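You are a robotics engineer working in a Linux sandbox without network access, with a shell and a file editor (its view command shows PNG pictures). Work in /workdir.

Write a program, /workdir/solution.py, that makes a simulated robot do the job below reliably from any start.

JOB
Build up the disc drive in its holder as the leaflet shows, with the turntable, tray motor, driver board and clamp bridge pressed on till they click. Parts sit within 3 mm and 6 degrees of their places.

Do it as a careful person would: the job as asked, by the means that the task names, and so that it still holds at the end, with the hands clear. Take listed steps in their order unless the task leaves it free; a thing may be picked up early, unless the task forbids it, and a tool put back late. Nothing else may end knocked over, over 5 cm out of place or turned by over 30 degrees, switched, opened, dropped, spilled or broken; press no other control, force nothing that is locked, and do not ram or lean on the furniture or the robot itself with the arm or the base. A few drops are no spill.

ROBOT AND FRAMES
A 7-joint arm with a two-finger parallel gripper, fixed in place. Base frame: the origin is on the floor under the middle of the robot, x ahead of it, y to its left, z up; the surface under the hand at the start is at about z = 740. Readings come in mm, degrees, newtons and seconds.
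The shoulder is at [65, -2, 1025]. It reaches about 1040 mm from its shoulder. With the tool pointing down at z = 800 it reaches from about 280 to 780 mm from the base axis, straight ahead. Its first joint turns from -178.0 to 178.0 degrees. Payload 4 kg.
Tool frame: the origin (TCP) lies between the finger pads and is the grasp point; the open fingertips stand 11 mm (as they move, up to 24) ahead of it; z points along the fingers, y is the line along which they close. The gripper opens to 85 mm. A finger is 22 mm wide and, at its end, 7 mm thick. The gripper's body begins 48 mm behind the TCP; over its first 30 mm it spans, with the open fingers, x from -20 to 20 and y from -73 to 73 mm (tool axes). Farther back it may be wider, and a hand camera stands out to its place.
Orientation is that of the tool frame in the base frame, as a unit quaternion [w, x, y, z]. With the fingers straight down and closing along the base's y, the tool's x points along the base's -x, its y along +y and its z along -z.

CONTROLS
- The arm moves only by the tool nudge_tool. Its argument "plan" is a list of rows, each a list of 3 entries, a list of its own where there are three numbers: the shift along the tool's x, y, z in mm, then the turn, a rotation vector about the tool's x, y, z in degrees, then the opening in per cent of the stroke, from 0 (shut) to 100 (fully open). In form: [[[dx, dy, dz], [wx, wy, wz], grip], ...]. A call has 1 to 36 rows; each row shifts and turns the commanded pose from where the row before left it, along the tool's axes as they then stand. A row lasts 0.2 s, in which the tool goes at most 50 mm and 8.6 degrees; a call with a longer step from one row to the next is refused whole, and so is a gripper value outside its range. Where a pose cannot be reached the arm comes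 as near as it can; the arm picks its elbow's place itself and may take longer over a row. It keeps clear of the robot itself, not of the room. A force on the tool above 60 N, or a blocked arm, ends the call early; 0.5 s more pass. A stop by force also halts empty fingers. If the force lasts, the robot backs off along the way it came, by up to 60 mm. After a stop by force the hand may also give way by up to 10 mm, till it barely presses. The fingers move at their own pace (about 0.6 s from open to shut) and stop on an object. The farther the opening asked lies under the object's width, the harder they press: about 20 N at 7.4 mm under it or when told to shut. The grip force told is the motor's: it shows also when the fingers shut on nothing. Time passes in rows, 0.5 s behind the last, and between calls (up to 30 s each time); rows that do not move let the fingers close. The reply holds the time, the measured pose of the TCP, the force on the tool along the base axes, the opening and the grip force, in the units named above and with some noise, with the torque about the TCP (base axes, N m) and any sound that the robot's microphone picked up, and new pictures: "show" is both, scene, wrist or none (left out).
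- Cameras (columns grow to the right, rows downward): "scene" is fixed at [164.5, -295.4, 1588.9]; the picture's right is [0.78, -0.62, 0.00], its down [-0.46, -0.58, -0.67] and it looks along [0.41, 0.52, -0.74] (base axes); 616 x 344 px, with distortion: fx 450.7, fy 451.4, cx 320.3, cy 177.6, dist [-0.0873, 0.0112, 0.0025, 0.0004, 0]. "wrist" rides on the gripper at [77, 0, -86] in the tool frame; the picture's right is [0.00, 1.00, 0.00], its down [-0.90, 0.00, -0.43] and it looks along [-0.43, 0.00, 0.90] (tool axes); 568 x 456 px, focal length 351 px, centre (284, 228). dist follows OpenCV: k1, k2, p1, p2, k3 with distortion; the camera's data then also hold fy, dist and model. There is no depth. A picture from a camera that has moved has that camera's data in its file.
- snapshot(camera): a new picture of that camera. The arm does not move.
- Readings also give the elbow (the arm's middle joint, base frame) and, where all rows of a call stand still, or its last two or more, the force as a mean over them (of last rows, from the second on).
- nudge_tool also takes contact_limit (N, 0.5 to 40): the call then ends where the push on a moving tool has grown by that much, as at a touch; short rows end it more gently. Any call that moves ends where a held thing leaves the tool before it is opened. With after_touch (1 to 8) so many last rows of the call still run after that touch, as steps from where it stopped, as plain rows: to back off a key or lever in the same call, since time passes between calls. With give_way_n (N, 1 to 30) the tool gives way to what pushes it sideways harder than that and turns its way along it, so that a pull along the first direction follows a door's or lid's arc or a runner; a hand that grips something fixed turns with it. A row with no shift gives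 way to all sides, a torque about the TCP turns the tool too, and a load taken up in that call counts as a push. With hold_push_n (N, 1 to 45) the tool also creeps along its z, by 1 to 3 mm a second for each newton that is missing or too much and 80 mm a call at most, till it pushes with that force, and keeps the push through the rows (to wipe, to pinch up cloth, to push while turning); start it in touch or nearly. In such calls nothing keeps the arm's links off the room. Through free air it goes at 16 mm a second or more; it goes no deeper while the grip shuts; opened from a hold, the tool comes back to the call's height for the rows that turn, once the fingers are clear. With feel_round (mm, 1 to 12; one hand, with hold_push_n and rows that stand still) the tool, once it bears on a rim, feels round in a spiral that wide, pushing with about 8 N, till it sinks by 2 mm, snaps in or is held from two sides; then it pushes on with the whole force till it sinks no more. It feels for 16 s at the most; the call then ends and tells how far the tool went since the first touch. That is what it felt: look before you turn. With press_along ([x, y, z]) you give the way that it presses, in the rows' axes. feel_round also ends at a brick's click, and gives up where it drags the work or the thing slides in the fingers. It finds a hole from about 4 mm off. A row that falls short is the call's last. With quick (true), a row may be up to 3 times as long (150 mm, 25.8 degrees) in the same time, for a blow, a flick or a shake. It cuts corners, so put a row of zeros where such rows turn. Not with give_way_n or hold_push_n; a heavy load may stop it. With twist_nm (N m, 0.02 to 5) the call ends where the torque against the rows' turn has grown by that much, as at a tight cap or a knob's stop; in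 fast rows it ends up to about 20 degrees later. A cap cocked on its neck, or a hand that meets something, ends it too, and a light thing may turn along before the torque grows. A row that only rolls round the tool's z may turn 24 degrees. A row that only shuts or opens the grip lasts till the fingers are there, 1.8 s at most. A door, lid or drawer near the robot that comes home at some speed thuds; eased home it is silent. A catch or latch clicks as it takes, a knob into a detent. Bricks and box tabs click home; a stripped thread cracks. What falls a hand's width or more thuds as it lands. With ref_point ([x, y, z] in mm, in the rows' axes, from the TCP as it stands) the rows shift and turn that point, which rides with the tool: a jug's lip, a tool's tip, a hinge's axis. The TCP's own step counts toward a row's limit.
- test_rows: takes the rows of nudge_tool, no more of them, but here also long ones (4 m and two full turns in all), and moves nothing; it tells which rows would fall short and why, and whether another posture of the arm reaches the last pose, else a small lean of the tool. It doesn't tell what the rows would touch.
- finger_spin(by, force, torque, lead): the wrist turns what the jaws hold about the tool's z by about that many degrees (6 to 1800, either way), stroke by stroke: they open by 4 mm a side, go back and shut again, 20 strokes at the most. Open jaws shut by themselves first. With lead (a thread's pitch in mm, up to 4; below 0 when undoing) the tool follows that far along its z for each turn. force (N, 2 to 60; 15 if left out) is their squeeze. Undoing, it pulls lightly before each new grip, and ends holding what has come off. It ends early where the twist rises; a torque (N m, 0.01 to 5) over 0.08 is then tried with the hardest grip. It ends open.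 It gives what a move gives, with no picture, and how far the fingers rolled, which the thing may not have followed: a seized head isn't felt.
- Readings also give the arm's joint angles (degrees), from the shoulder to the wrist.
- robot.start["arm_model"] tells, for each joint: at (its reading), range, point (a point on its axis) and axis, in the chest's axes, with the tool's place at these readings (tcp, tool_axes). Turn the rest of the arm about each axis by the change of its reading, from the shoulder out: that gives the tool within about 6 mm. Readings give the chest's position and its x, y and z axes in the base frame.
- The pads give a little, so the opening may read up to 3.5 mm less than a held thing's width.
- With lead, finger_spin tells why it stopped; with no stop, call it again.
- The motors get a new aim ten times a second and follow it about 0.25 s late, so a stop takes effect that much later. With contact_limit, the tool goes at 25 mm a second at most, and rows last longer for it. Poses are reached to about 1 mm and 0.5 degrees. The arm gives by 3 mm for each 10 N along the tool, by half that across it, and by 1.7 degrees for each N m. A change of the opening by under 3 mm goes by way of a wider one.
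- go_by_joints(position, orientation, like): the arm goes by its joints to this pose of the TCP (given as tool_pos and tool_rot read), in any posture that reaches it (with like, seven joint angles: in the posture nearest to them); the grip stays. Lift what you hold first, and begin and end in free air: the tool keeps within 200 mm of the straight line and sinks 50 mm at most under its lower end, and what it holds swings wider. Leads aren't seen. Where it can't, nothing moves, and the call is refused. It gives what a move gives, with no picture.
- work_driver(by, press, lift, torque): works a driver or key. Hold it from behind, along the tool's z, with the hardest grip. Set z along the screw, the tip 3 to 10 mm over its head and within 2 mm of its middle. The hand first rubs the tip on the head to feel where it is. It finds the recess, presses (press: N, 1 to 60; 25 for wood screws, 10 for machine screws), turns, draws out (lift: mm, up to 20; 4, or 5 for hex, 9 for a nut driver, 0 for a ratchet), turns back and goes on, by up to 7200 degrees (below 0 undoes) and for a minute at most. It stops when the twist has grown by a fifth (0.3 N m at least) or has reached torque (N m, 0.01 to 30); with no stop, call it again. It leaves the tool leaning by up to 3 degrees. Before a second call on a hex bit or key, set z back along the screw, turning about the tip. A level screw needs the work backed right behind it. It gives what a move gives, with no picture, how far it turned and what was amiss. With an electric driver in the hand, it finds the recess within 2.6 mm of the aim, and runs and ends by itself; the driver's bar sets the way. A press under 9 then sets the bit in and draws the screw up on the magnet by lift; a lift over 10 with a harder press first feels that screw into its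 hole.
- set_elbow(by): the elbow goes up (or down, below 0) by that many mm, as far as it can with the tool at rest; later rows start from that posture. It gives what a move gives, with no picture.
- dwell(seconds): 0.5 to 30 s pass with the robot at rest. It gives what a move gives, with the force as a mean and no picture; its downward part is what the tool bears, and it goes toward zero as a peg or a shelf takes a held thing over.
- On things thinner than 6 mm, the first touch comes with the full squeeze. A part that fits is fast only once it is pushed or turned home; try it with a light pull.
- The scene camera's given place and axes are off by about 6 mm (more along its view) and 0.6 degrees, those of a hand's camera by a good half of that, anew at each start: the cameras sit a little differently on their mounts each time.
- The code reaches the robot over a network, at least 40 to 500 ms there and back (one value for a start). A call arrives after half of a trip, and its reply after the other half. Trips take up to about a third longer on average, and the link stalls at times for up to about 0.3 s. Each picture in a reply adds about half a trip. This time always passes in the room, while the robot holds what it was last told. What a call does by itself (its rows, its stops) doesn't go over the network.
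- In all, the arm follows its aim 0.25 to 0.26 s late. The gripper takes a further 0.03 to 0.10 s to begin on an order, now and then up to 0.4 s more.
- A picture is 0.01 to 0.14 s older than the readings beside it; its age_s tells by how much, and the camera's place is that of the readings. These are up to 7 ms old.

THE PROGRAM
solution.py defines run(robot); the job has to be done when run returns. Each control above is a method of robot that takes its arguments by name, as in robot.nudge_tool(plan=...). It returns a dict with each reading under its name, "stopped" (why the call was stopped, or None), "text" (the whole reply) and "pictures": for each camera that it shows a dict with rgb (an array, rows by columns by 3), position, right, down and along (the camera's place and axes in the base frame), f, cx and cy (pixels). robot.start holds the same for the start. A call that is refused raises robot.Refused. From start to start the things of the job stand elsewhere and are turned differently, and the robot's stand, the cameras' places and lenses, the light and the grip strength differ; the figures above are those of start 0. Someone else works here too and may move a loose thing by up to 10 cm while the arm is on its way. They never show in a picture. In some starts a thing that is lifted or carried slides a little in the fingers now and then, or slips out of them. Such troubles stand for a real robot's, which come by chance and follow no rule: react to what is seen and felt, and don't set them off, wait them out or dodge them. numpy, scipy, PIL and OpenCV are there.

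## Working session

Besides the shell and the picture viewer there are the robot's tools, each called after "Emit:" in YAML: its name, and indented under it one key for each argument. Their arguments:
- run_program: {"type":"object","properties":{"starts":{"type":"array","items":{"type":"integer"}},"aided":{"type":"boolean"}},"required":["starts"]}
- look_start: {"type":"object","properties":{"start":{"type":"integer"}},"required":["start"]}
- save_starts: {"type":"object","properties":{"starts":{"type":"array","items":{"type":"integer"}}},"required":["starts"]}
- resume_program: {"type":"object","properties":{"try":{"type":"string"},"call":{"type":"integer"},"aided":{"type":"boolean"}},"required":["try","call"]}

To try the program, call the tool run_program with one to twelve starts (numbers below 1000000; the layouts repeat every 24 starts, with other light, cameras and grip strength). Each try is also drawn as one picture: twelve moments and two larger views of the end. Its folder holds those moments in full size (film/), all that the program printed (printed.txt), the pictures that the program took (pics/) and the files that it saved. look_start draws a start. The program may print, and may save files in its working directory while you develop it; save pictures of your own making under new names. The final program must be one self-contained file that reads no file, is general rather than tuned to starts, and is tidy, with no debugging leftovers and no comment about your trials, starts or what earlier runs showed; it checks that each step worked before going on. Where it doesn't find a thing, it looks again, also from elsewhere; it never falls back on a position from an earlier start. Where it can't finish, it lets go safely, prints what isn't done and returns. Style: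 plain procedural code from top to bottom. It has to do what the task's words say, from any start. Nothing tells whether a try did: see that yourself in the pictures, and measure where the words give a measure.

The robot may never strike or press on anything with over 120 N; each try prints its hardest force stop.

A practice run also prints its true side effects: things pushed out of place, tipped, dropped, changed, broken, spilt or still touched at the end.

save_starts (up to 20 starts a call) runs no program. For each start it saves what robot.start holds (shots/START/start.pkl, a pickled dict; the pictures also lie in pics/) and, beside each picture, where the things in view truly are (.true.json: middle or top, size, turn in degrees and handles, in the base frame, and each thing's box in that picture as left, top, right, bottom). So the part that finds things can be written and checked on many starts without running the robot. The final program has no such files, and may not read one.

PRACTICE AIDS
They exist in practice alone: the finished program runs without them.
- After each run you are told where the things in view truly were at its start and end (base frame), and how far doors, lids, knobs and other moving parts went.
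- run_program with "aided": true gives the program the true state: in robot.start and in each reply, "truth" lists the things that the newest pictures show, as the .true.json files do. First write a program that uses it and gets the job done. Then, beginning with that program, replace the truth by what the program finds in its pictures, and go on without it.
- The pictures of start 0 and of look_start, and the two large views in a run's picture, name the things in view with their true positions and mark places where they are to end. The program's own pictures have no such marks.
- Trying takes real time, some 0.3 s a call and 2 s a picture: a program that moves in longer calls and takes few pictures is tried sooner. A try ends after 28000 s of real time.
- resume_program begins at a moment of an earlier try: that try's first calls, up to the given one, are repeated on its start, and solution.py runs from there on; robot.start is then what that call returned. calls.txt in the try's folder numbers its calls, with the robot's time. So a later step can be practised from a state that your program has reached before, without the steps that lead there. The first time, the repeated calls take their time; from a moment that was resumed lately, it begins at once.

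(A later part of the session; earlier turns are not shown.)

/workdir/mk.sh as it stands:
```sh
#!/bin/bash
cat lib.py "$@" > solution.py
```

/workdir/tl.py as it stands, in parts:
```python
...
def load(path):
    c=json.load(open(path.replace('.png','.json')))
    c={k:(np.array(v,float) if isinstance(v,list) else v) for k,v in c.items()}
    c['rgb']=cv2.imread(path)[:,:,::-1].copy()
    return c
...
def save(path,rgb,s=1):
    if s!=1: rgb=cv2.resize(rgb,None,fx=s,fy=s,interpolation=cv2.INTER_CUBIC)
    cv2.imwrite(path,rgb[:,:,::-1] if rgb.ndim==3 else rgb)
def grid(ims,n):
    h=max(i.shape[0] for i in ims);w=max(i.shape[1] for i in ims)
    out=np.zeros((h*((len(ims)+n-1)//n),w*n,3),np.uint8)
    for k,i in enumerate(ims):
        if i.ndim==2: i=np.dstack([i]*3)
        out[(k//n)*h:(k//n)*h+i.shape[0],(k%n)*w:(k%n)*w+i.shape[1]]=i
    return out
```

View /workdir/v/a.png

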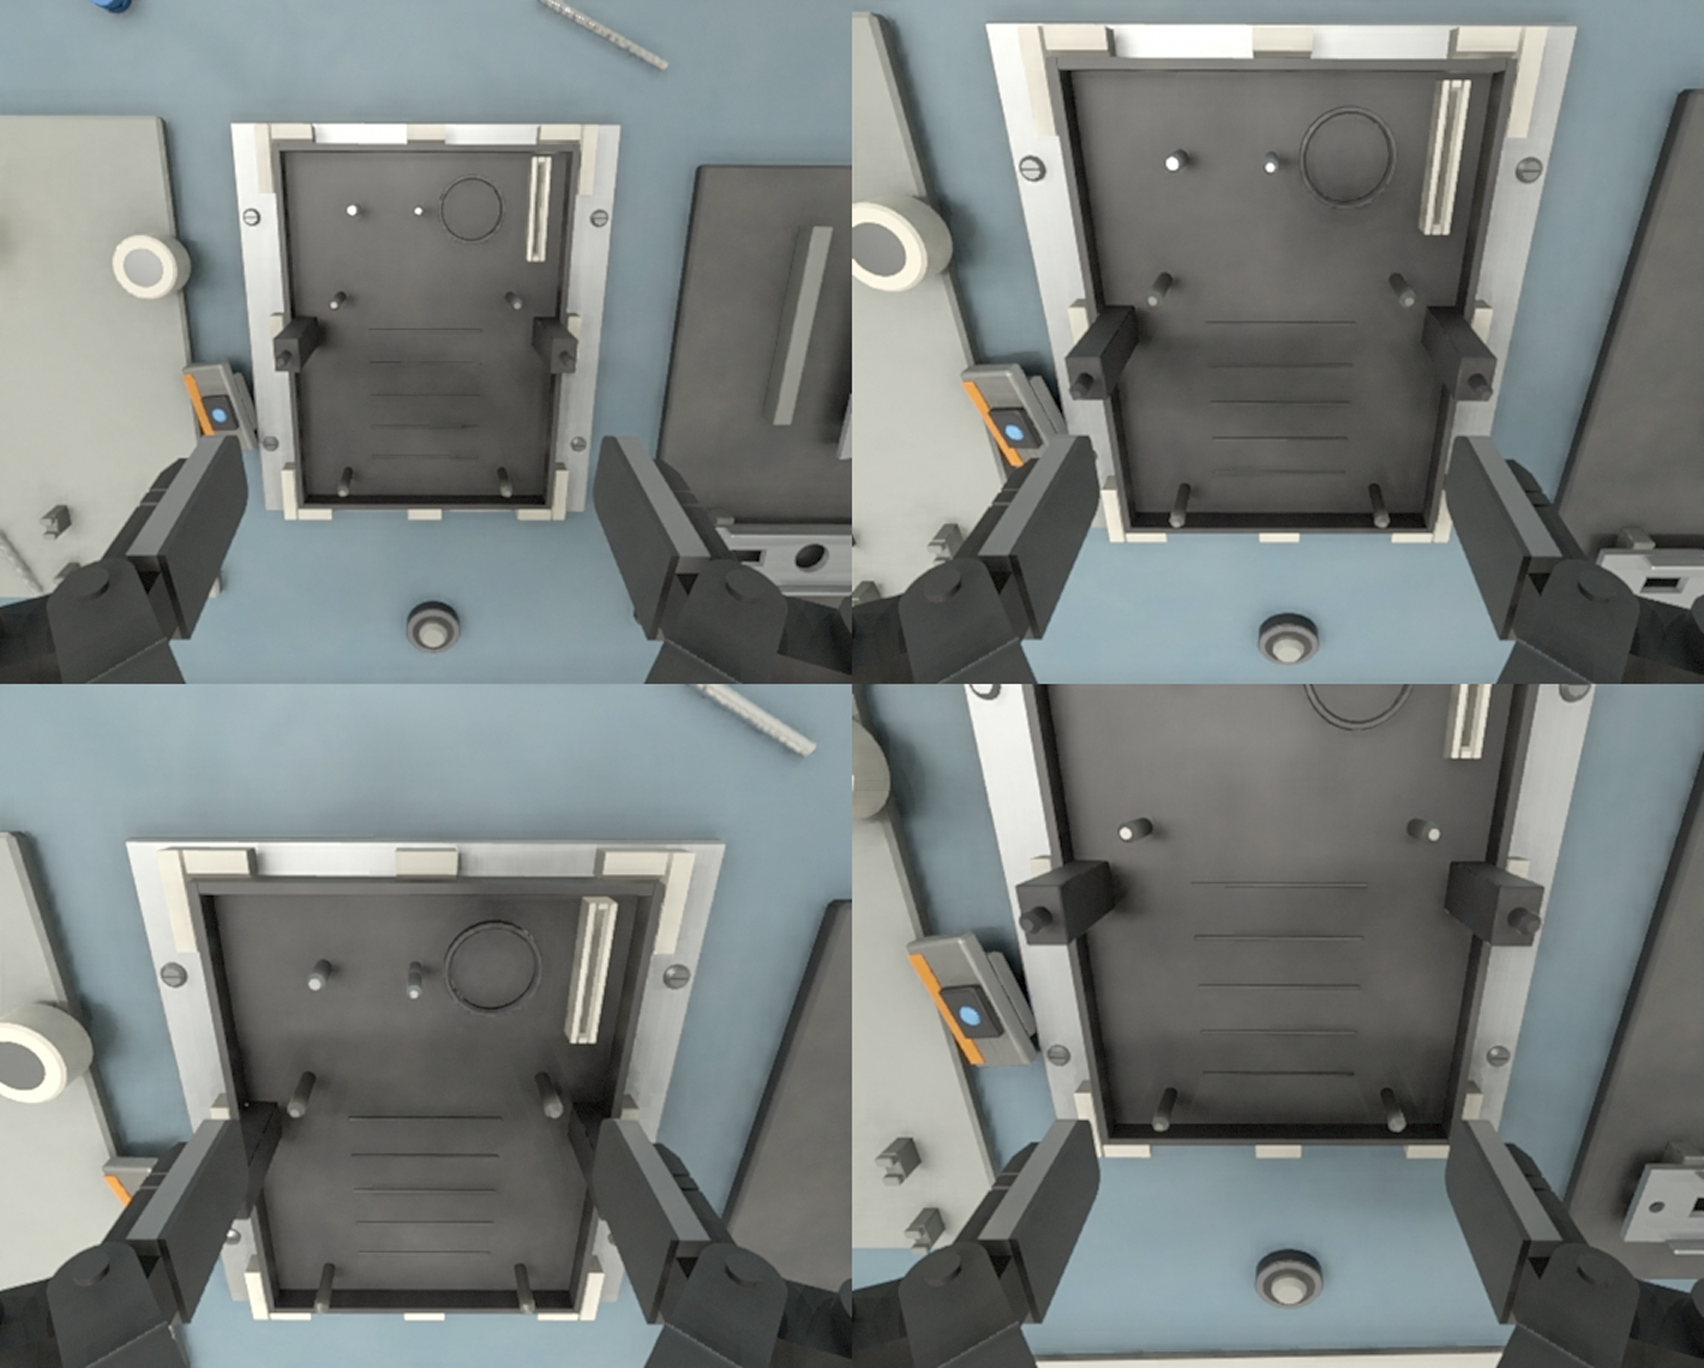

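View /workdir/v/c.png

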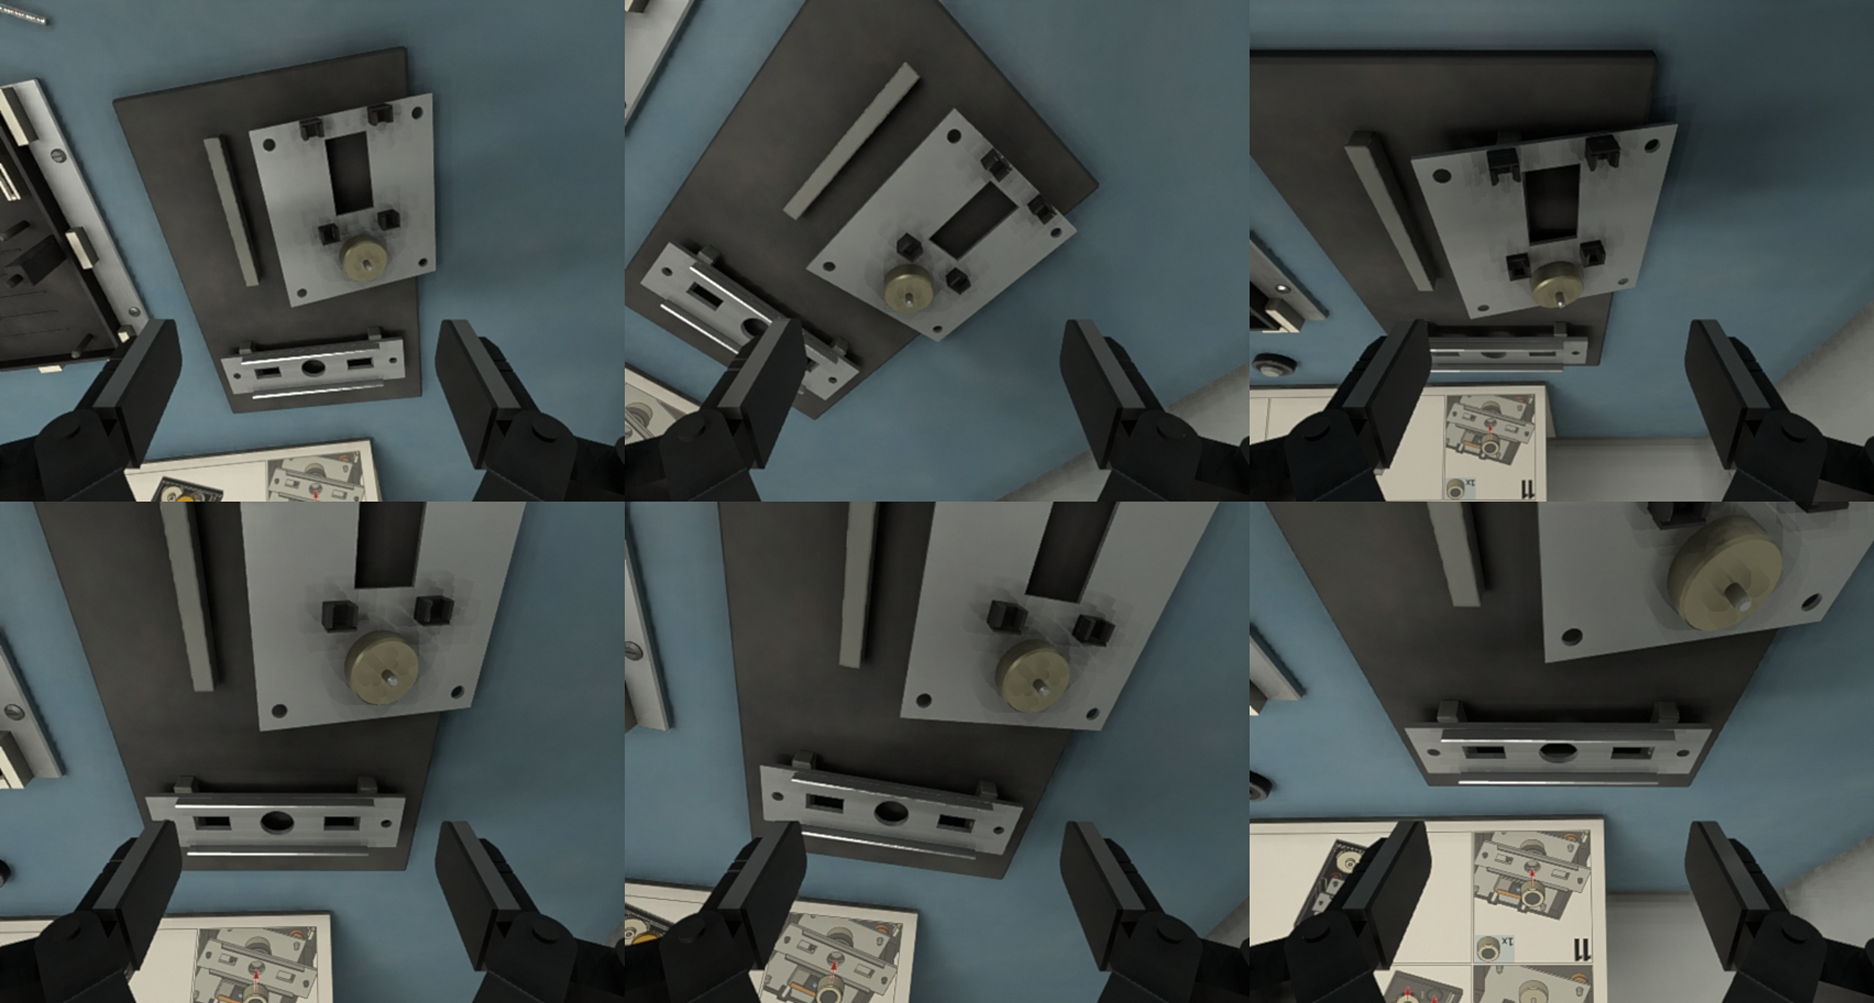

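View /workdir/v/d.png

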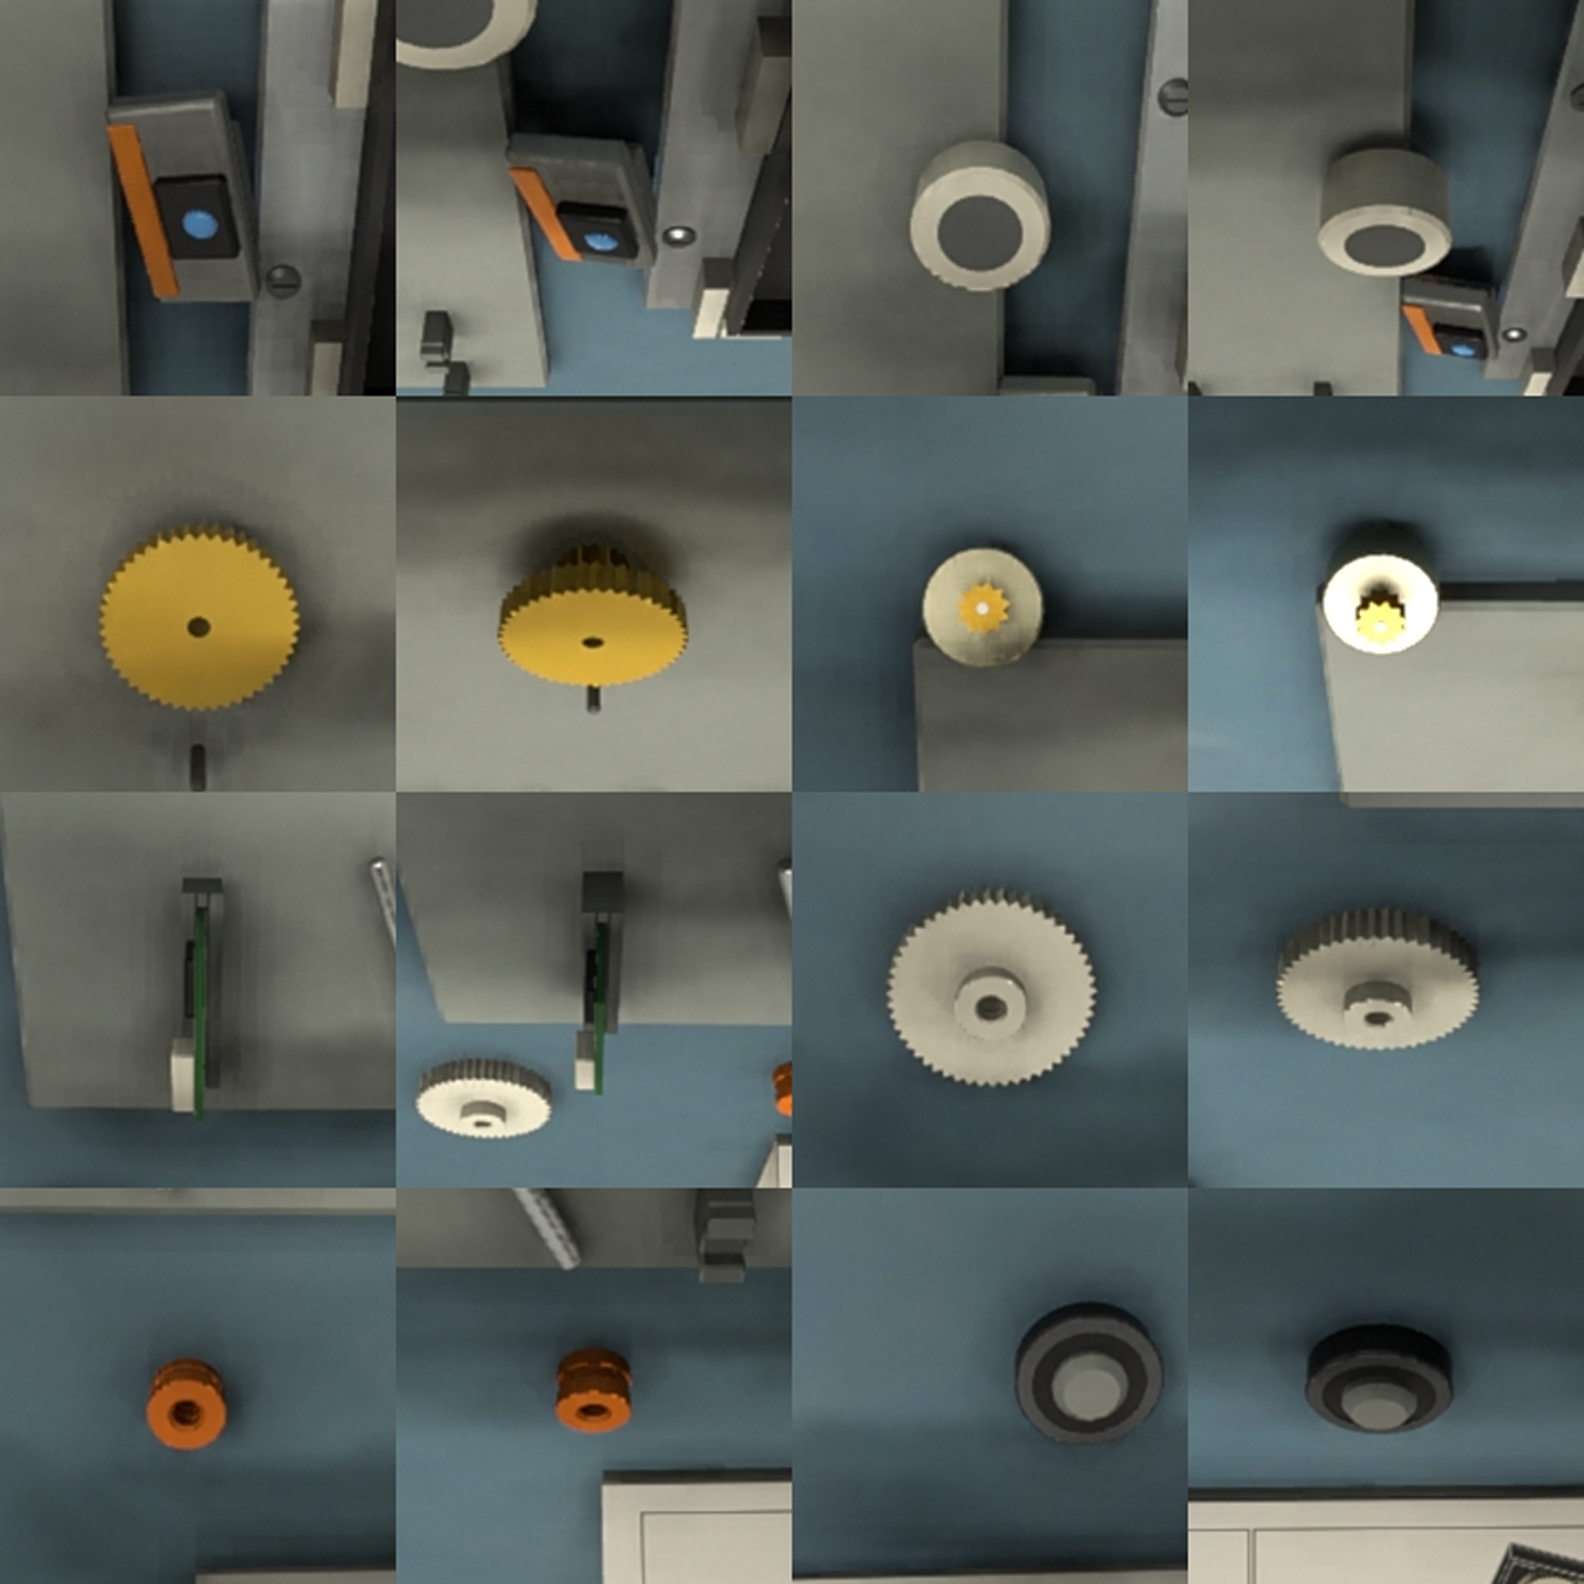

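```bash
cd /workdir; python3 -c "
import json,pickle,numpy as np
from tl import *
T={}
for s in range(20):
    th={}
    for cam in ('scene','wrist'):
        for t in json.load(open(f'shots/{s}/pics/000_{cam}.true.json'))['things']:
            th[(t['name'],tuple(t['centre']))]=t
    d=pickle.load(open(f'shots/{s}/start.pkl','rb'))
    for t in th.values(): T.setdefault(t['name'],[]).append((s,t))
    print(s,d['tool_pos'],d['chest position'],d['pictures']['wrist']['f'],d['pictures']['wrist']['rgb'].shape,np.round(d['pictures']['wrist']['position']-d['tool_pos'],1),d['pictures']['wrist']['along'],d['pictures']['scene']['position'],d['pictures']['scene']['f'],len(th))
for n,l in T.items():
    print(n,l[0][1]['size'])
    print('  '+'; '.join('%d:%d,%d,%d y%d t%d'%(s,*t['centre'],t['yaw'],t['tilt']) for s,t in l))
ims=[pickle.load(open(f'shots/{s}/start.pkl','rb'))['pictures']['scene']['rgb'] for s in range(20)]
save('v/a.png',grid(ims[2:11],3))
save('v/b.png',grid(ims[11:20],3))
"
```

```text
0 [217.3, 405.2, 1086.2] [-0.0, 0.2, 1024.8] 350.9 (456, 568, 3) [-76.1  -0.6  86. ] [ 4.284e-01  1.000e-04 -9.036e-01] [ 164.5 -295.4 1588.9] 450.7 15
1 [446.4, 309.5, 1051.9] [0.1, -0.0, 1024.8] 350.9 (456, 568, 3) [-76.    0.9  86.1] [ 4.303e-01  3.000e-04 -9.027e-01] [ 157.  -420.4 1426. ] 424.8 16
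2 [442.2, -126.7, 1062.4] [0.2, -0.1, 1024.6] 350.9 (456, 568, 3) [-77.7   0.2  86.3] [ 4.294e-01  8.000e-04 -9.031e-01] [ 239.5 -546.5 1450.2] 450.7 16
3 [302.5, 402.0, 991.8] [-0.1, -0.0, 1024.7] 350.9 (456, 568, 3) [-76.9  -0.8  86.2] [ 0.4311  0.0022 -0.9023] [ 179.1 -486.9 1395.2] 417.0 16
4 [428.8, 165.6, 1055.1] [0.0, -0.1, 1024.8] 350.9 (456, 568, 3) [-76.    0.8  86.3] [ 4.310e-01  3.000e-04 -9.024e-01] [ 178.7 -465.9 1344.9] 450.7 16
5 [562.9, -42.2, 985.3] [0.1, 0.0, 1024.8] 350.9 (456, 568, 3) [-75.9   0.9  86. ] [ 4.306e-01  5.000e-04 -9.026e-01] [  -8.8 -437.4 1424.9] 449.6 16
6 [364.6, 315.2, 1036.1] [-0.1, 0.2, 1024.9] 350.9 (456, 568, 3) [-76.5  -0.6  85.9] [ 4.292e-01  1.000e-04 -9.032e-01] [ 325.7 -293.9 1591.5] 427.3 16
7 [460.0, 10.7, 1058.9] [-0.1, -0.0, 1024.9] 350.9 (456, 568, 3) [-76.5   0.9  86.2] [ 4.314e-01 -8.000e-04 -9.021e-01] [  94.6 -613.3 1360.6] 450.7 16
8 [459.7, -18.6, 1073.0] [0.2, 0.1, 1024.8] 350.9 (456, 568, 3) [-77.1   0.5  86.1] [ 4.315e-01  5.000e-04 -9.021e-01] [ 349.  -558.6 1459.4] 428.8 16
9 [388.8, -309.4, 1067.9] [-0.0, -0.1, 1024.8] 350.9 (456, 568, 3) [-76.   -0.2  86.1] [ 4.305e-01  9.000e-04 -9.026e-01] [ -99.3 -529.5 1067.4] 450.7 16
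10 [364.0, 281.0, 999.7] [0.0, 0.0, 1024.7] 350.9 (456, 568, 3) [-76.6  -0.3  86.2] [ 0.4315  0.0027 -0.9021] [ 325.9 -458.  1415. ] 373.3 16
11 [494.1, -123.0, 1028.7] [0.1, 0.1, 1024.8] 350.9 (456, 568, 3) [-76.9  -0.9  85.9] [ 4.299e-01  7.000e-04 -9.029e-01] [  29.7 -339.4 1363.9] 450.7 16
12 [443.1, -34.8, 1068.4] [-0.1, -0.1, 1024.9] 350.9 (456, 568, 3) [-77.4   0.2  86.1] [ 0.4306  0.0012 -0.9025] [   7.8 -502.7 1403.3] 450.7 16
13 [501.4, 209.4, 980.7] [-0.0, -0.0, 1024.7] 350.9 (456, 568, 3) [-76.5  -0.7  86. ] [ 0.4301 -0.0016 -0.9028] [  90.9 -455.8 1338.2] 424.4 16
14 [349.1, -299.5, 1073.4] [0.0, -0.0, 1024.8] 350.9 (456, 568, 3) [-77.7   0.7  85.9] [ 4.313e-01 -3.000e-04 -9.022e-01] [-160.9 -503.9 1159.8] 450.7 16
15 [458.3, 40.6, 1067.0] [-0.0, 0.1, 1024.7] 350.9 (456, 568, 3) [-76.    0.4  86.1] [ 4.302e-01 -1.000e-04 -9.027e-01] [ 211.7 -576.9 1560.8] 450.7 16
16 [510.8, -185.4, 1011.0] [0.0, 0.1, 1024.8] 350.9 (456, 568, 3) [-77.5  -0.4  85.8] [ 0.4317 -0.0013 -0.902 ] [ 136.7 -462.5 1381.6] 450.7 16
17 [419.0, -4.9, 1077.7] [0.0, -0.1, 1024.8] 350.9 (456, 568, 3) [-77.4   0.   86. ] [ 0.43   -0.001  -0.9028] [ 307.8 -359.5 1539.7] 417.3 16
18 [533.7, -101.1, 980.5] [0.0, 0.0, 1024.7] 350.9 (456, 568, 3) [-75.8   0.   85.9] [ 0.4294  0.0014 -0.9031] [ 216.8 -428.6 1509.3] 412.2 16
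19 [532.6, -107.3, 990.2] [-0.1, -0.0, 1025.0] 350.9 (456, 568, 3) [-76.3   0.2  86.3] [ 4.304e-01 -6.000e-04 -9.026e-01] [ 167.  -636.8 1386.2] 431.4 16
orange damper [15.0, 14.0, 11.0]
  0:366,367,745 y-132 t0; 0:753,100,745 y79 t0; 1:430,167,745 y-74 t0; 1:884,-4,745 y-45 t0; 2:653,-40,753 y-48 t0; 2:711,-192,745 y-39 t0; 3:426,177,745 y-114 t0; 3:451,-105,745 y96 t0; 4:584,391,748 y37 t22; 4:360,97,745 y-50 t0; 5:610,52,753 y-98 t0; 5:700,246,745 y-90 t0; 6:864,39,745 y-85 t0; 6:574,56,753 y37 t0; 7:441,-11,745 y-41 t0; 7:618,-177,745 y11 t0; 8:555,-101,753 y-96 t0; 8:713,-158,747 y179 t90; 9:474,201,745 y-123 t0; 9:755,194,745 y-56 t0; 10:449,184,745 y35 t0; 10:725,260,745 y-16 t0; 11:787,-141,745 y35 t0; 11:791,181,745 y-98 t0; 12:403,167,745 y129 t0; 12:431,-136,745 y29 t0; 13:494,180,745 y-93 t0; 13:763,-126,745 y-37 t0; 14:363,108,745 y144 t0; 14:751,188,745 y0 t0; 15:345,-35,745 y128 t0; 15:738,18,745 y-148 t0; 16:738,-57,749 y-135 t39; 16:477,276,745 y87 t0; 17:724,192,745 y-52 t0; 17:513,-14,753 y8 t0; 18:788,-175,745 y74 t0; 18:463,-11,753 y173 t0; 19:440,-130,745 y-28 t0; 19:521,-31,753 y-73 t0
blue damper [15.0, 14.0, 11.0]
  0:428,175,745 y175 t0; 0:403,135,745 y7 t0; 1:591,54,753 y55 t0; 1:536,178,745 y-94 t0; 2:421,61,745 y-159 t0; 2:593,6,753 y-164 t0; 3:789,-30,745 y104 t0; 3:644,52,753 y-61 t0; 4:431,69,745 y78 t0; 4:450,242,745 y133 t0; 5:781,-95,745 y-11 t0; 5:689,-80,745 y-23 t0; 6:413,131,745 y-49 t0; 6:445,238,745 y-28 t0; 7:655,-249,745 y-10 t0; 7:789,-78,745 y16 t0; 8:437,-36,745 y73 t0; 8:662,-79,753 y12 t0; 9:688,-7,753 y81 t0; 9:657,53,747 y180 t90; 10:448,-92,745 y-94 t0; 10:701,179,745 y-169 t0; 11:492,201,745 y31 t0; 11:534,99,749 y60 t39; 12:437,322,745 y115 t0; 12:768,-84,745 y-175 t0; 13:838,115,747 y-12 t90; 13:662,-117,745 y89 t0; 14:397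,107,745 y88 t0; 15:422,35,745 y-171 t0; 15:604,-181,753 y-151 t0; 16:788,76,745 y-173 t0; 16:482,44,745 y98 t0; 17:737,344,745 y-62 t0; 17:635,118,753 y77 t0; 18:745,-120,745 y-163 t0; 19:553,-147,753 y-21 t0; 19:379,-150,745 y-90 t0
motor deck [92.0, 104.0, 19.0]
  0:568,535,765 y90 t13; 1:557,495,767 y105 t13; 2:481,402,761 y118 t13; 3:385,425,759 y-173 t12; 4:530,528,755 y-62 t5; 5:523,430,764 y166 t13; 6:507,427,764 y70 t13; 7:533,395,764 y113 t13; 8:415,370,762 y93 t15; 9:431,394,754 y144 t5; 10:455,469,754 y-30 t5; 11:540,416,767 y47 t0; 12:574,417,759 y-127 t8; 13:594,481,761 y-6 t11; 14:526,510,756 y102 t8; 15:440,297,759 y130 t11; 16:528,535,763 y-54 t11; 17:368,459,764 y6 t19; 18:516,457,759 y49 t11; 19:465,260,764 y-52 t13
guide rod [4.0, 60.0, 4.0]
  0:442,372,742 y-25 t0; 0:682,85,750 y-68 t0; 1:703,-33,742 y136 t0; 1:654,126,750 y98 t0; 2:541,-174,747 y-12 t63; 2:564,-78,750 y99 t0; 3:737,171,742 y-112 t0; 3:440,43,742 y135 t0; 4:783,426,747 y-166 t11; 4:490,306,742 y56 t0; 5:584,-118,742 y137 t0; 5:339,98,742 y40 t0; 6:442,326,742 y-64 t0; 6:668,367,742 y116 t135; 7:752,23,742 y-31 t0; 7:544,-67,750 y178 t0; 8:703,246,742 y-99 t0; 8:442,-14,742 y-157 t0; 9:654,-182,742 y-95 t0; 9:514,-97,742 y-172 t23; 10:749,173,742 y-173 t0; 10:620,14,750 y156 t0; 11:536,-3,750 y-91 t0; 11:600,-153,742 y46 t67; 12:744,-50,742 y-157 t0; 12:733,-187,742 y102 t0; 13:715,-173,742 y-12 t0; 13:504,3,742 y175 t0; 14:520,-82,750 y-115 t0; 14:760,-118,742 y158 t0; 15:590,-177,750 y-170 t0; 15:717,91,742 y-46 t0; 16:641,122,750 y45 t0; 16:508,-12,747 y-63 t11; 17:403,-23,742 y-157 t0; 17:606,-102,742 y-175 t0; 18:475,-61,750 y-25 t0; 18:587,-74,750 y-11 t0; 19:756,-168,742 y-108 t0; 19:556,-265,742 y-51 t0
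laser sled [46.0, 22.0, 15.0]
  0:603,204,751 y-169 t15; 1:875,57,748 y82 t0; 2:741,157,748 y108 t0; 3:619,-125,752 y178 t21; 4:805,-13,748 y50 t0; 5:371,-59,748 y119 t0; 6:432,0,748 y-162 t0; 7:415,48,748 y79 t0; 8:428,127,747 y75 t0; 9:402,27,748 y95 t0; 10:605,-63,752 y-22 t28; 11:616,-55,755 y-172 t0; 12:422,39,748 y139 t0; 13:538,-167,748 y98 t0; 14:461,-141,748 y-24 t0; 15:736,-45,749 y-27 t6; 16:605,-101,748 y-68 t0; 17:797,-63,748 y-151 t0; 18:433,34,749 y-49 t6; 19:726,90,748 y-59 t0
large gear [39.0, 37.0, 12.0]
  0:766,5,746 y-49 t0; 1:503,335,746 y-100 t0; 2:434,133,746 y4 t0; 3:372,-11,746 y32 t0; 4:776,347,746 y153 t0; 5:336,139,746 y-32 t0; 6:702,226,746 y-13 t0; 7:521,-154,753 y29 t22; 8:417,-122,746 y127 t0; 9:411,-61,746 y70 t0; 10:368,256,746 y90 t0; 11:843,36,746 y-130 t0; 12:728,92,746 y71 t0; 13:788,289,746 y88 t0; 14:586,94,753 y37 t23; 15:838,-183,746 y31 t0; 16:820,9,746 y-66 t0; 17:433,120,746 y164 t0; 18:408,219,746 y15 t0; 19:426,133,746 y175 t0
double gear [35.0, 33.0, 19.0]
  0:518,95,757 y18 t0; 1:482,-46,749 y53 t0; 2:418,-101,749 y97 t0; 3:395,272,749 y-176 t0; 4:731,120,757 y-128 t0; 5:409,122,749 y164 t0; 6:745,59,749 y127 t0; 7:368,210,749 y60 t0; 8:372,122,749 y86 t0; 9:845,-178,749 y-135 t0; 10:416,130,749 y114 t0; 11:713,-17,757 y97 t0; 12:638,-18,757 y57 t0; 13:536,274,749 y76 t0; 14:704,141,749 y90 t0; 15:766,-202,749 y34 t0; 16:404,132,749 y-51 t0; 17:591,87,757 y-19 t0; 18:733,145,749 y168 t0; 19:424,62,749 y80 t0
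disc clamper [26.0, 26.0, 19.0]
  0:535,185,757 y103 t0; 1:637,-34,749 y-63 t0; 2:438,-22,749 y-59 t0; 3:743,225,749 y-135 t0; 4:421,190,749 y-108 t0; 5:655,66,757 y-25 t0; 6:630,85,757 y-84 t0; 7:749,157,749 y-68 t0; 8:578,-231,753 y-114 t90; 9:457,42,749 y-108 t0; 10:425,-10,749 y3 t0; 11:693,-123,749 y-15 t0; 12:655,-198,749 y50 t0; 13:721,35,757 y60 t0; 14:422,161,749 y-31 t0; 15:402,-200,749 y-95 t0; 16:753,198,749 y-147 t0; 17:557,135,757 y87 t0; 18:695,-179,749 y-158 t0; 19:479,-173,757 y48 t0
turntable [30.0, 29.0, 12.0]
  0:737,305,746 y114 t0; 1:484,179,746 y-26 t0; 2:528,52,746 y-95 t0; 3:689,-99,746 y148 t0; 4:651,-61,752 y64 t28; 5:785,7,746 y152 t0; 6:673,-102,746 y-89 t0; 7:522,44,752 y-179 t31; 8:747,-4,746 y163 t0; 9:774,85,746 y112 t0; 10:396,-111,746 y53 t0; 11:637,99,751 y-17 t22; 12:398,-222,746 y-77 t0; 13:455,95,746 y-28 t0; 14:493,104,752 y95 t6; 15:670,-240,746 y175 t0; 16:759,347,746 y114 t0; 17:513,-80,746 y-171 t0; 18:403,-129,746 y-81 t0; 19:718,198,746 y-76 t0
tray motor [24.0, 24.0, 19.0]
  0:464,15,753 y93 t26; 1:757,101,757 y-90 t0; 2:627,25,757 y-176 t0; 3:748,110,750 y-64 t0; 4:652,85,757 y51 t0; 5:502,157,754 y63 t38; 6:435,282,750 y92 t0; 7:697,139,750 y-160 t0; 8:450,-116,750 y-34 t136; 9:413,89,750 y-4 t0; 10:735,115,750 y96 t0; 11:528,-84,757 y-28 t0; 12:497,21,757 y-75 t0; 13:633,16,757 y63 t0; 14:678,-150,750 y138 t0; 15:396,107,750 y-116 t0; 16:468,152,750 y153 t0; 17:435,291,750 y117 t0; 18:601,30,757 y-162 t0; 19:732,25,750 y71 t0
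driver board [6.0, 36.0, 28.0]
  0:680,38,762 y-90 t1; 1:780,38,762 y-90 t1; 2:708,-116,762 y-88 t1; 3:680,-12,762 y-90 t1; 4:730,38,762 y-90 t1; 5:686,2,762 y-89 t1; 6:680,-12,762 y-90 t1; 7:680,-112,762 y-90 t1; 8:680,-112,762 y-90 t1; 9:730,-112,762 y-90 t1; 10:680,-12,762 y-90 t1; 11:730,-62,762 y-90 t1; 12:680,-112,762 y-90 t1; 13:803,-47,762 y-91 t1; 14:680,-62,762 y-90 t1; 15:680,-162,762 y-90 t1; 16:730,-12,762 y-90 t1; 17:680,-12,762 y-90 t1; 18:668,-88,762 y-85 t1; 19:680,-162,762 y-90 t1
clamp bridge [122.0, 34.0, 9.0]
  0:678,492,762 y-90 t0; 1:667,476,762 y-118 t0; 2:609,397,762 y-64 t0; 3:583,466,762 y-88 t0; 4:745,514,762 y-91 t0; 5:630,500,762 y-78 t0; 6:616,456,762 y-100 t0; 7:693,347,762 y-91 t0; 8:597,365,762 y-86 t0; 9:643,326,762 y-111 t0; 10:688,455,762 y-105 t0; 11:639,378,762 y-123 t0; 12:683,332,762 y-85 t0; 13:754,442,762 y-81 t0; 14:641,452,762 y-76 t0; 15:643,335,762 y-76 t0; 16:656,478,762 y-91 t0; 18:687,360,762 y-97 t0; 19:558,347,762 y-69 t0
drive frame [124.0, 168.0, 50.0]
  1:670,300,770 y-90 t0; 4:620,300,770 y-90 t0; 6:570,250,770 y-90 t0; 10:570,250,770 y-90 t0; 13:670,200,770 y-90 t0; 15:570,100,770 y-90 t0
red plug [13.0, 13.0, 55.0]
  2:475,-256,746 y90 t90; 9:525,-256,746 y90 t90; 11:525,-206,746 y90 t90; 14:475,-206,746 y90 t90; 16:525,-156,746 y90 t90; 17:475,-156,746 y90 t90
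parts board [150.0, 240.0, 18.0]
  3:518,464,749 y-88 t0; 7:595,-55,751 y-90 t0; 8:595,-55,751 y-90 t0; 12:595,-55,751 y-90 t0; 18:578,-38,751 y-85 t0; 19:595,-105,751 y-90 t0
orange plug [13.0, 13.0, 55.0]
  5:598,-140,746 y90 t90
white plug [13.0, 13.0, 55.0]
  14:516,-192,746 y90 t90; 17:516,-142,746 y90 t90; 18:516,-242,746 y90 t90
```

View /workdir/v/a.png

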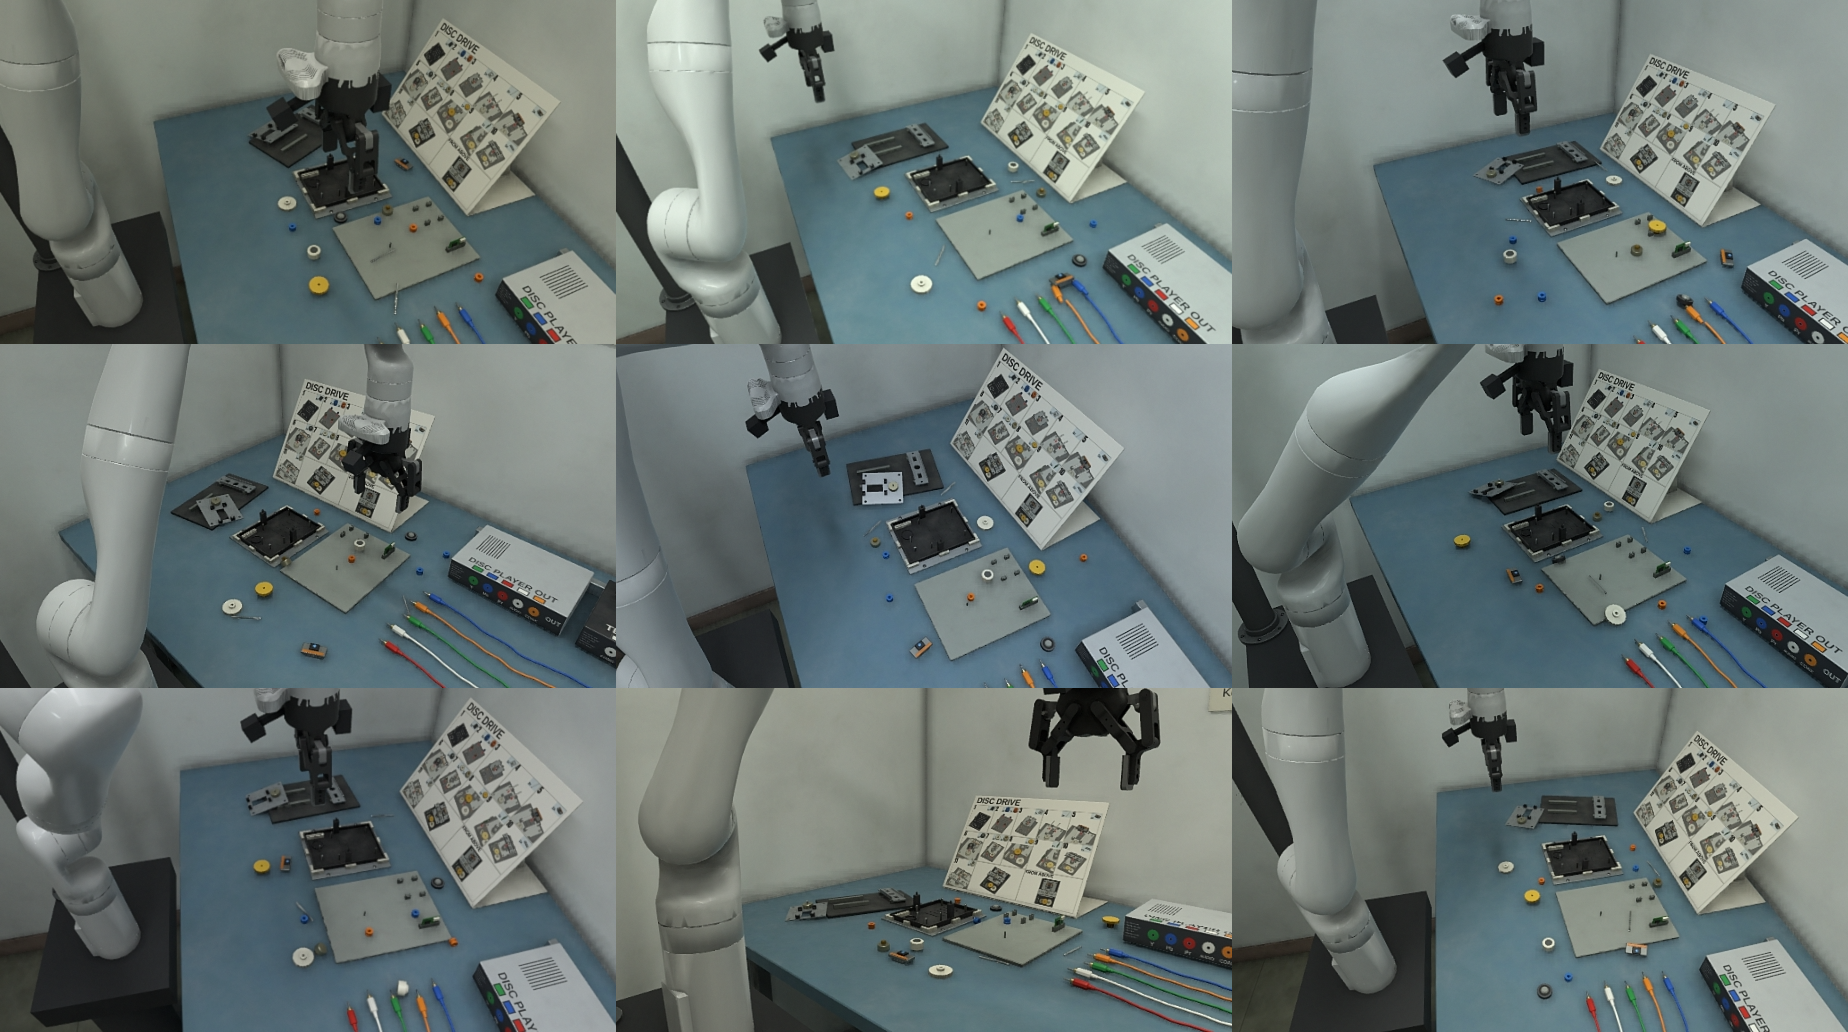

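```bash
cd /workdir
cat > lib.py <<'EOF'
import time, pickle
import numpy as np
from scipy.spatial.transform import Rotation as Rot
import cv2
def quat_R(q): return Rot.from_quat([q[1],q[2],q[3],q[0]]).as_matrix()
def rot(v): return Rot.from_rotvec(v,degrees=True).as_matrix()
def Rz(d): return rot([0,0,d])
FLIP=np.diag([1.,-1,-1])
def wrap(a): return (a+180)%360-180
def azim(p): return np.degrees(np.arctan2(p[1],p[0]-60))
def tool_R(psi,pitch=0,roll=0): return Rz(psi)@rot([0,-pitch,0])@rot([roll,0,0])@FLIP   # pitch>0: camera side up
def split(R):
    z=R[:,2]; ax=np.cross([0,0,-1.],z); s=np.linalg.norm(ax)
    lean=ax/max(s,1e-9)*np.degrees(np.arctan2(s,-z[2]))
    x=rot(-lean)@R[:,0]
    return np.degrees(np.arctan2(x[1],x[0])),lean
class A: pass
def init(robot):
    A.robot=robot; A.g=100; A.log=[]; note(robot.start)
def note(r):
    A.last=r; A.p=np.array(r['tool_pos'],float); A.R=quat_R(r['tool_rot'])
    if r.get('pictures') and 'wrist' in r['pictures']:
        A.log.append({k:v for k,v in r.items() if k!='pictures'}); A.log[-1]['cam']=r['pictures']['wrist']
    return r
def rows_to(p,R,g,step=45):
    psi0,l0=split(A.R); psi1,l1=split(R)
    j7=A.last['joint angles'][6]
    w0=A.p-310*A.R[:,2]; w1=p-310*R[:,2]
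    d=wrap(psi1-azim(w1))-(j7+wrap(psi0-azim(w0)-j7))+azim(w1)-azim(w0)
    n=int(max(1,np.ceil(np.linalg.norm(p-A.p)/step),np.ceil((abs(d)+np.linalg.norm(l1-l0))/8.3)))
    rows=[];Rc=A.R
    for i in range(1,n+1):
        Rn=rot(l0+(l1-l0)*i/n)@Rz(psi0+d*i/n)@FLIP
        rows.append([(Rc.T@((p-A.p)/n)).tolist(),Rot.from_matrix(Rc.T@Rn).as_rotvec(degrees=True).tolist(),float(g)])
        Rc=Rn
    return rows
def move(p,R=None,g=None,show=None,step=45,still=0,**kw):
    p=np.array(p,float); R=A.R if R is None else R; g=A.g if g is None else g; A.g=g
    rows=rows_to(p,R,g,step)+[[[0,0,0],[0,0,0],g]]*still
    while rows:
        k=dict(kw)
        if len(rows)<=36 and show: k['show']=show
        r=note(A.robot.nudge_tool(plan=rows[:36],**k)); rows=rows[36:]
        if r['stopped'] or 'out of reach' in r['text']:
            print('SHORT',r['stopped'],[l for l in r['text'].split('\n') if 'reach' in l]); break
    return r
CAMP=np.array([77,0,-86.]); CAMA=np.array([-0.4284,0,0.9036])
def look(target,dist,psi=0,pitch=0,roll=0,g=None):
    R=tool_R(psi,pitch,roll)
    p=np.array(target,float)-R@(CAMA*dist+CAMP)
    return move(p,R,g=g,show='wrist',still=2)
def dump(): pickle.dump(A.log,open('log.pkl','wb'))
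EOF
cat > e3.py <<'EOF'
def run(robot):
    init(robot); t0=time.time()
    F=np.array([570,250,755.])
    for d,psi,pitch in [(240,150,0),(200,90,0),(200,90,25),(200,30,25),(190,0,0),(200,-45,0),(200,-90,0),(220,-90,25),(200,-130,-20),(200,-90,-25),(200,0,-25),(200,90,-25)]:
        r=look(F,d,psi,pitch); print(r['joint angles'],r['time'],round(time.time()-t0,1))
    for psi in (90,-90):
      for dx in (-55,55):
        for dy in (-30,30):
            look(F+[dx,dy,0],150,psi,0)
    move([500,100,880],tool_R(0))
    for t in ([560,60,750],[650,20,750],[650,100,750]):
        for psi,pitch in ((0,0),(90,0),(90,-25)): look(t,190,psi,pitch)
    move([600,60,880],tool_R(90))
    for psi,pitch in ((90,-25),(90,0),(0,0),(-90,0),(-90,-25)): look([680,-12,762],140,psi,pitch)
    move([480,-100,820],tool_R(0))
    for g in (100,80,60,45,30,15,5,0):
        move([400,-100,775],tool_R(0),g=g,still=4,show='wrist')
        r=move([400,-100,745],contact_limit=3,step=3)
        r2=note(robot.dwell(seconds=0.5))
        print(g,r['finger_gap'],r['tool_pos'],r['force'],r2['tool_pos'],r2['force'])
    print(r['text'])
    move([400,-100,800])
    for i in range(4):
        r=move([400,-100,800],tool_R(0)); print(r['tool_pos'],r['tool_rot'])
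    print(time.time()-t0,r['time'])
    dump()
EOF
./mk.sh e3.py
```

```text
(no output)
```

Emit:
run_program:
  starts: [6]

```text
start 6: the program ran to its end; ended at 152 s after 66 calls; force stops 0; side effects: none; picture: runs/005_start6/film.png
truly, at the start (base frame, mm): orange damper middle [864.0, 39.0, 745.0], turned -85.0 degrees; orange damper middle [574.0, 56.0, 753.0], turned 37.0 degrees; blue damper middle [413.0, 131.0, 745.0], turned -49.0 degrees; blue damper middle [445.0, 238.0, 745.0], turned -28.0 degrees; motor deck middle [507.0, 427.0, 764.0], turned 70.0 degrees; guide rod middle [442.0, 326.0, 742.0], turned -64.0 degrees; guide rod middle [668.0, 367.0, 742.0], turned 116.0 degrees; laser sled middle [432.0, 0.0, 748.0], turned -162.0 degrees; large gear middle [702.0, 226.0, 746.0], turned -13.0 degrees; double gear middle [745.0, 59.0, 749.0], turned 127.0 degrees; disc clamper middle [630.0, 85.0, 757.0], turned -84.0 degrees; turntable middle [673.0, -102.0, 746.0], turned -89.0 degrees; tray motor middle [435.0, 282.0, 750.0], turned 92.0 degrees; driver board middle [680.0, -12.0, 762.0], turned -90.0 degrees; clamp bridge middle [616.0, 456.0, 762.0], turned -100.0 degrees; drive frame middle [570.0, 250.0, 770.0], turned -90.0 degrees
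truly, at the end (base frame, mm): orange damper middle [864.0, 39.0, 745.0], turned -85.0 degrees; orange damper middle [574.0, 56.0, 753.0], turned 37.0 degrees; motor deck middle [507.0, 427.0, 764.0], turned 70.0 degrees; guide rod middle [668.0, 367.0, 742.0], turned 116.0 degrees; laser sled middle [432.0, 0.0, 748.0], turned -162.0 degrees; large gear middle [702.0, 226.0, 746.0], turned -13.0 degrees; double gear middle [745.0, 59.0, 749.0], turned 127.0 degrees; disc clamper middle [630.0, 85.0, 757.0], turned -84.0 degrees; turntable middle [673.0, -102.0, 746.0], turned -89.0 degrees; driver board middle [680.0, -12.0, 762.0], turned -90.0 degrees; clamp bridge middle [616.0, 456.0, 762.0], turned -100.0 degrees; red plug middle [475.0, -156.0, 746.0], turned 90.0 degrees; white plug middle [516.0, -142.0, 746.0], turned 90.0 degrees; green plug middle [557.0, -152.0, 746.0], turned 90.0 degrees; orange plug middle [598.0, -140.0, 746.0], turned 90.0 degrees; blue plug middle [639.0, -148.0, 746.0], turned 90.0 degrees
.5]
SHORT stopped in row 8: the force on the tool changed by as much as was asked; the commanded pose now lies on the row's line, as far along as the tool got []
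80 68.3 [400.2, -99.5, 756.7] [0.1, 0.4, 0.8] [400.1, -99.3, 756.8] [0.2, -0.1, 0.7]
SHORT stopped in row 7: the force on the tool changed by as much as was asked; the commanded pose now lies on the row's line, as far along as the tool got []
60 51.3 [399.6, -99.6, 760.8] [-0.2, 0.9, 1.4] [399.7, -99.7, 760.9] [0.3, 0.7, 1.2]
SHORT stopped in row 6: the force on the tool changed by as much as was asked; the commanded pose now lies on the row's line, as far along as the tool got []
45 38.0 [400.3, -99.4, 762.8] [0.4, 0.0, 0.1] [400.4, -99.4, 762.8] [0.2, 0.4, 0.8]
SHORT stopped in row 5: the force on the tool changed by as much as was asked; the commanded pose now lies on the row's line, as far along as the tool got []
30 25.3 [399.6, -100.2, 763.9] [0.1, -0.4, 0.6] [399.7, -100.1, 763.9] [0.4, -1.0, 0.3]
SHORT stopped in row 6: the force on the tool changed by as much as was asked; the commanded pose now lies on the row's line, as far along as the tool got []
15 12.4 [399.7, -101.0, 764.2] [-0.4, 0.1, 0.2] [400.9, -101.3, 764.3] [0.2, -0.1, -0.2]
SHORT stopped in row 6: the force on the tool changed by as much as was asked; the commanded pose now lies on the row's line, as far along as the tool got []
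5 5.0 [399.5, -99.4, 764.1] [-0.3, 0.8, 1.8] [399.7, -99.3, 764.1] [0.2, -0.1, 0.1]
SHORT stopped in row 6: the force on the tool changed by as much as was asked; the commanded pose now lies on the row's line, as far along as the tool got []
0 0.0 [400.4, -99.8, 763.9] [-0.7, 0.6, 1.3] [399.7, -99.1, 764.1] [0.0, 0.3, 0.2]
time: 145.2
tool_pos: [400.4, -99.8, 763.9]
tool_rot: [0.003, 1.0, 0.001, -0.002]
force: [-0.7, 0.6, 1.3]
moment: [0.02, 0.02, -0.05]
finger_gap: 0.0
finger_force: 20.1
joint angles: [11.8, 40.5, 39.6, 124.9, -50.3, 32.1, 66.1]
elbow: [329.6, 47.4, 1341.7]
joints allow a turn about the tool's z of: [260.0, -230.0]
chest position: [-0.1, 0.2, 1024.9]
chest axes: [[1.0, 0.0, 0.0], [0.0, 1.0, 0.0], [0.0, 0.0, 1.0]]
stopped in row 6: the force on the tool changed by as much as was asked; the commanded pose now lies on the row's line, as far along as the tool got
[400.5, -99.8, 799.7] [-0.002, 1.0, 0.002, 0.0]
[399.3, -99.7, 800.0] [0.001, 1.0, -0.002, -0.001]
[400.1, -100.3, 800.1] [0.001, 1.0, -0.002, -0.001]
[400.0, -100.4, 800.1] [0.001, 1.0, 0.003, -0.001]
115.33613443374634 151.5
```

```bash
cd /workdir; ls runs/*; 
```

```text
runs/002_start1:
pics

runs/003_start0:
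calls.txt
film
film.png
pics
printed.txt
solution.py

runs/004_start0:
calls.txt
film
film.png
pics
printed.txt
solution.py

runs/005_start6:
calls.txt
film
film.png
log.pkl
pics
printed.txt
solution.py
```

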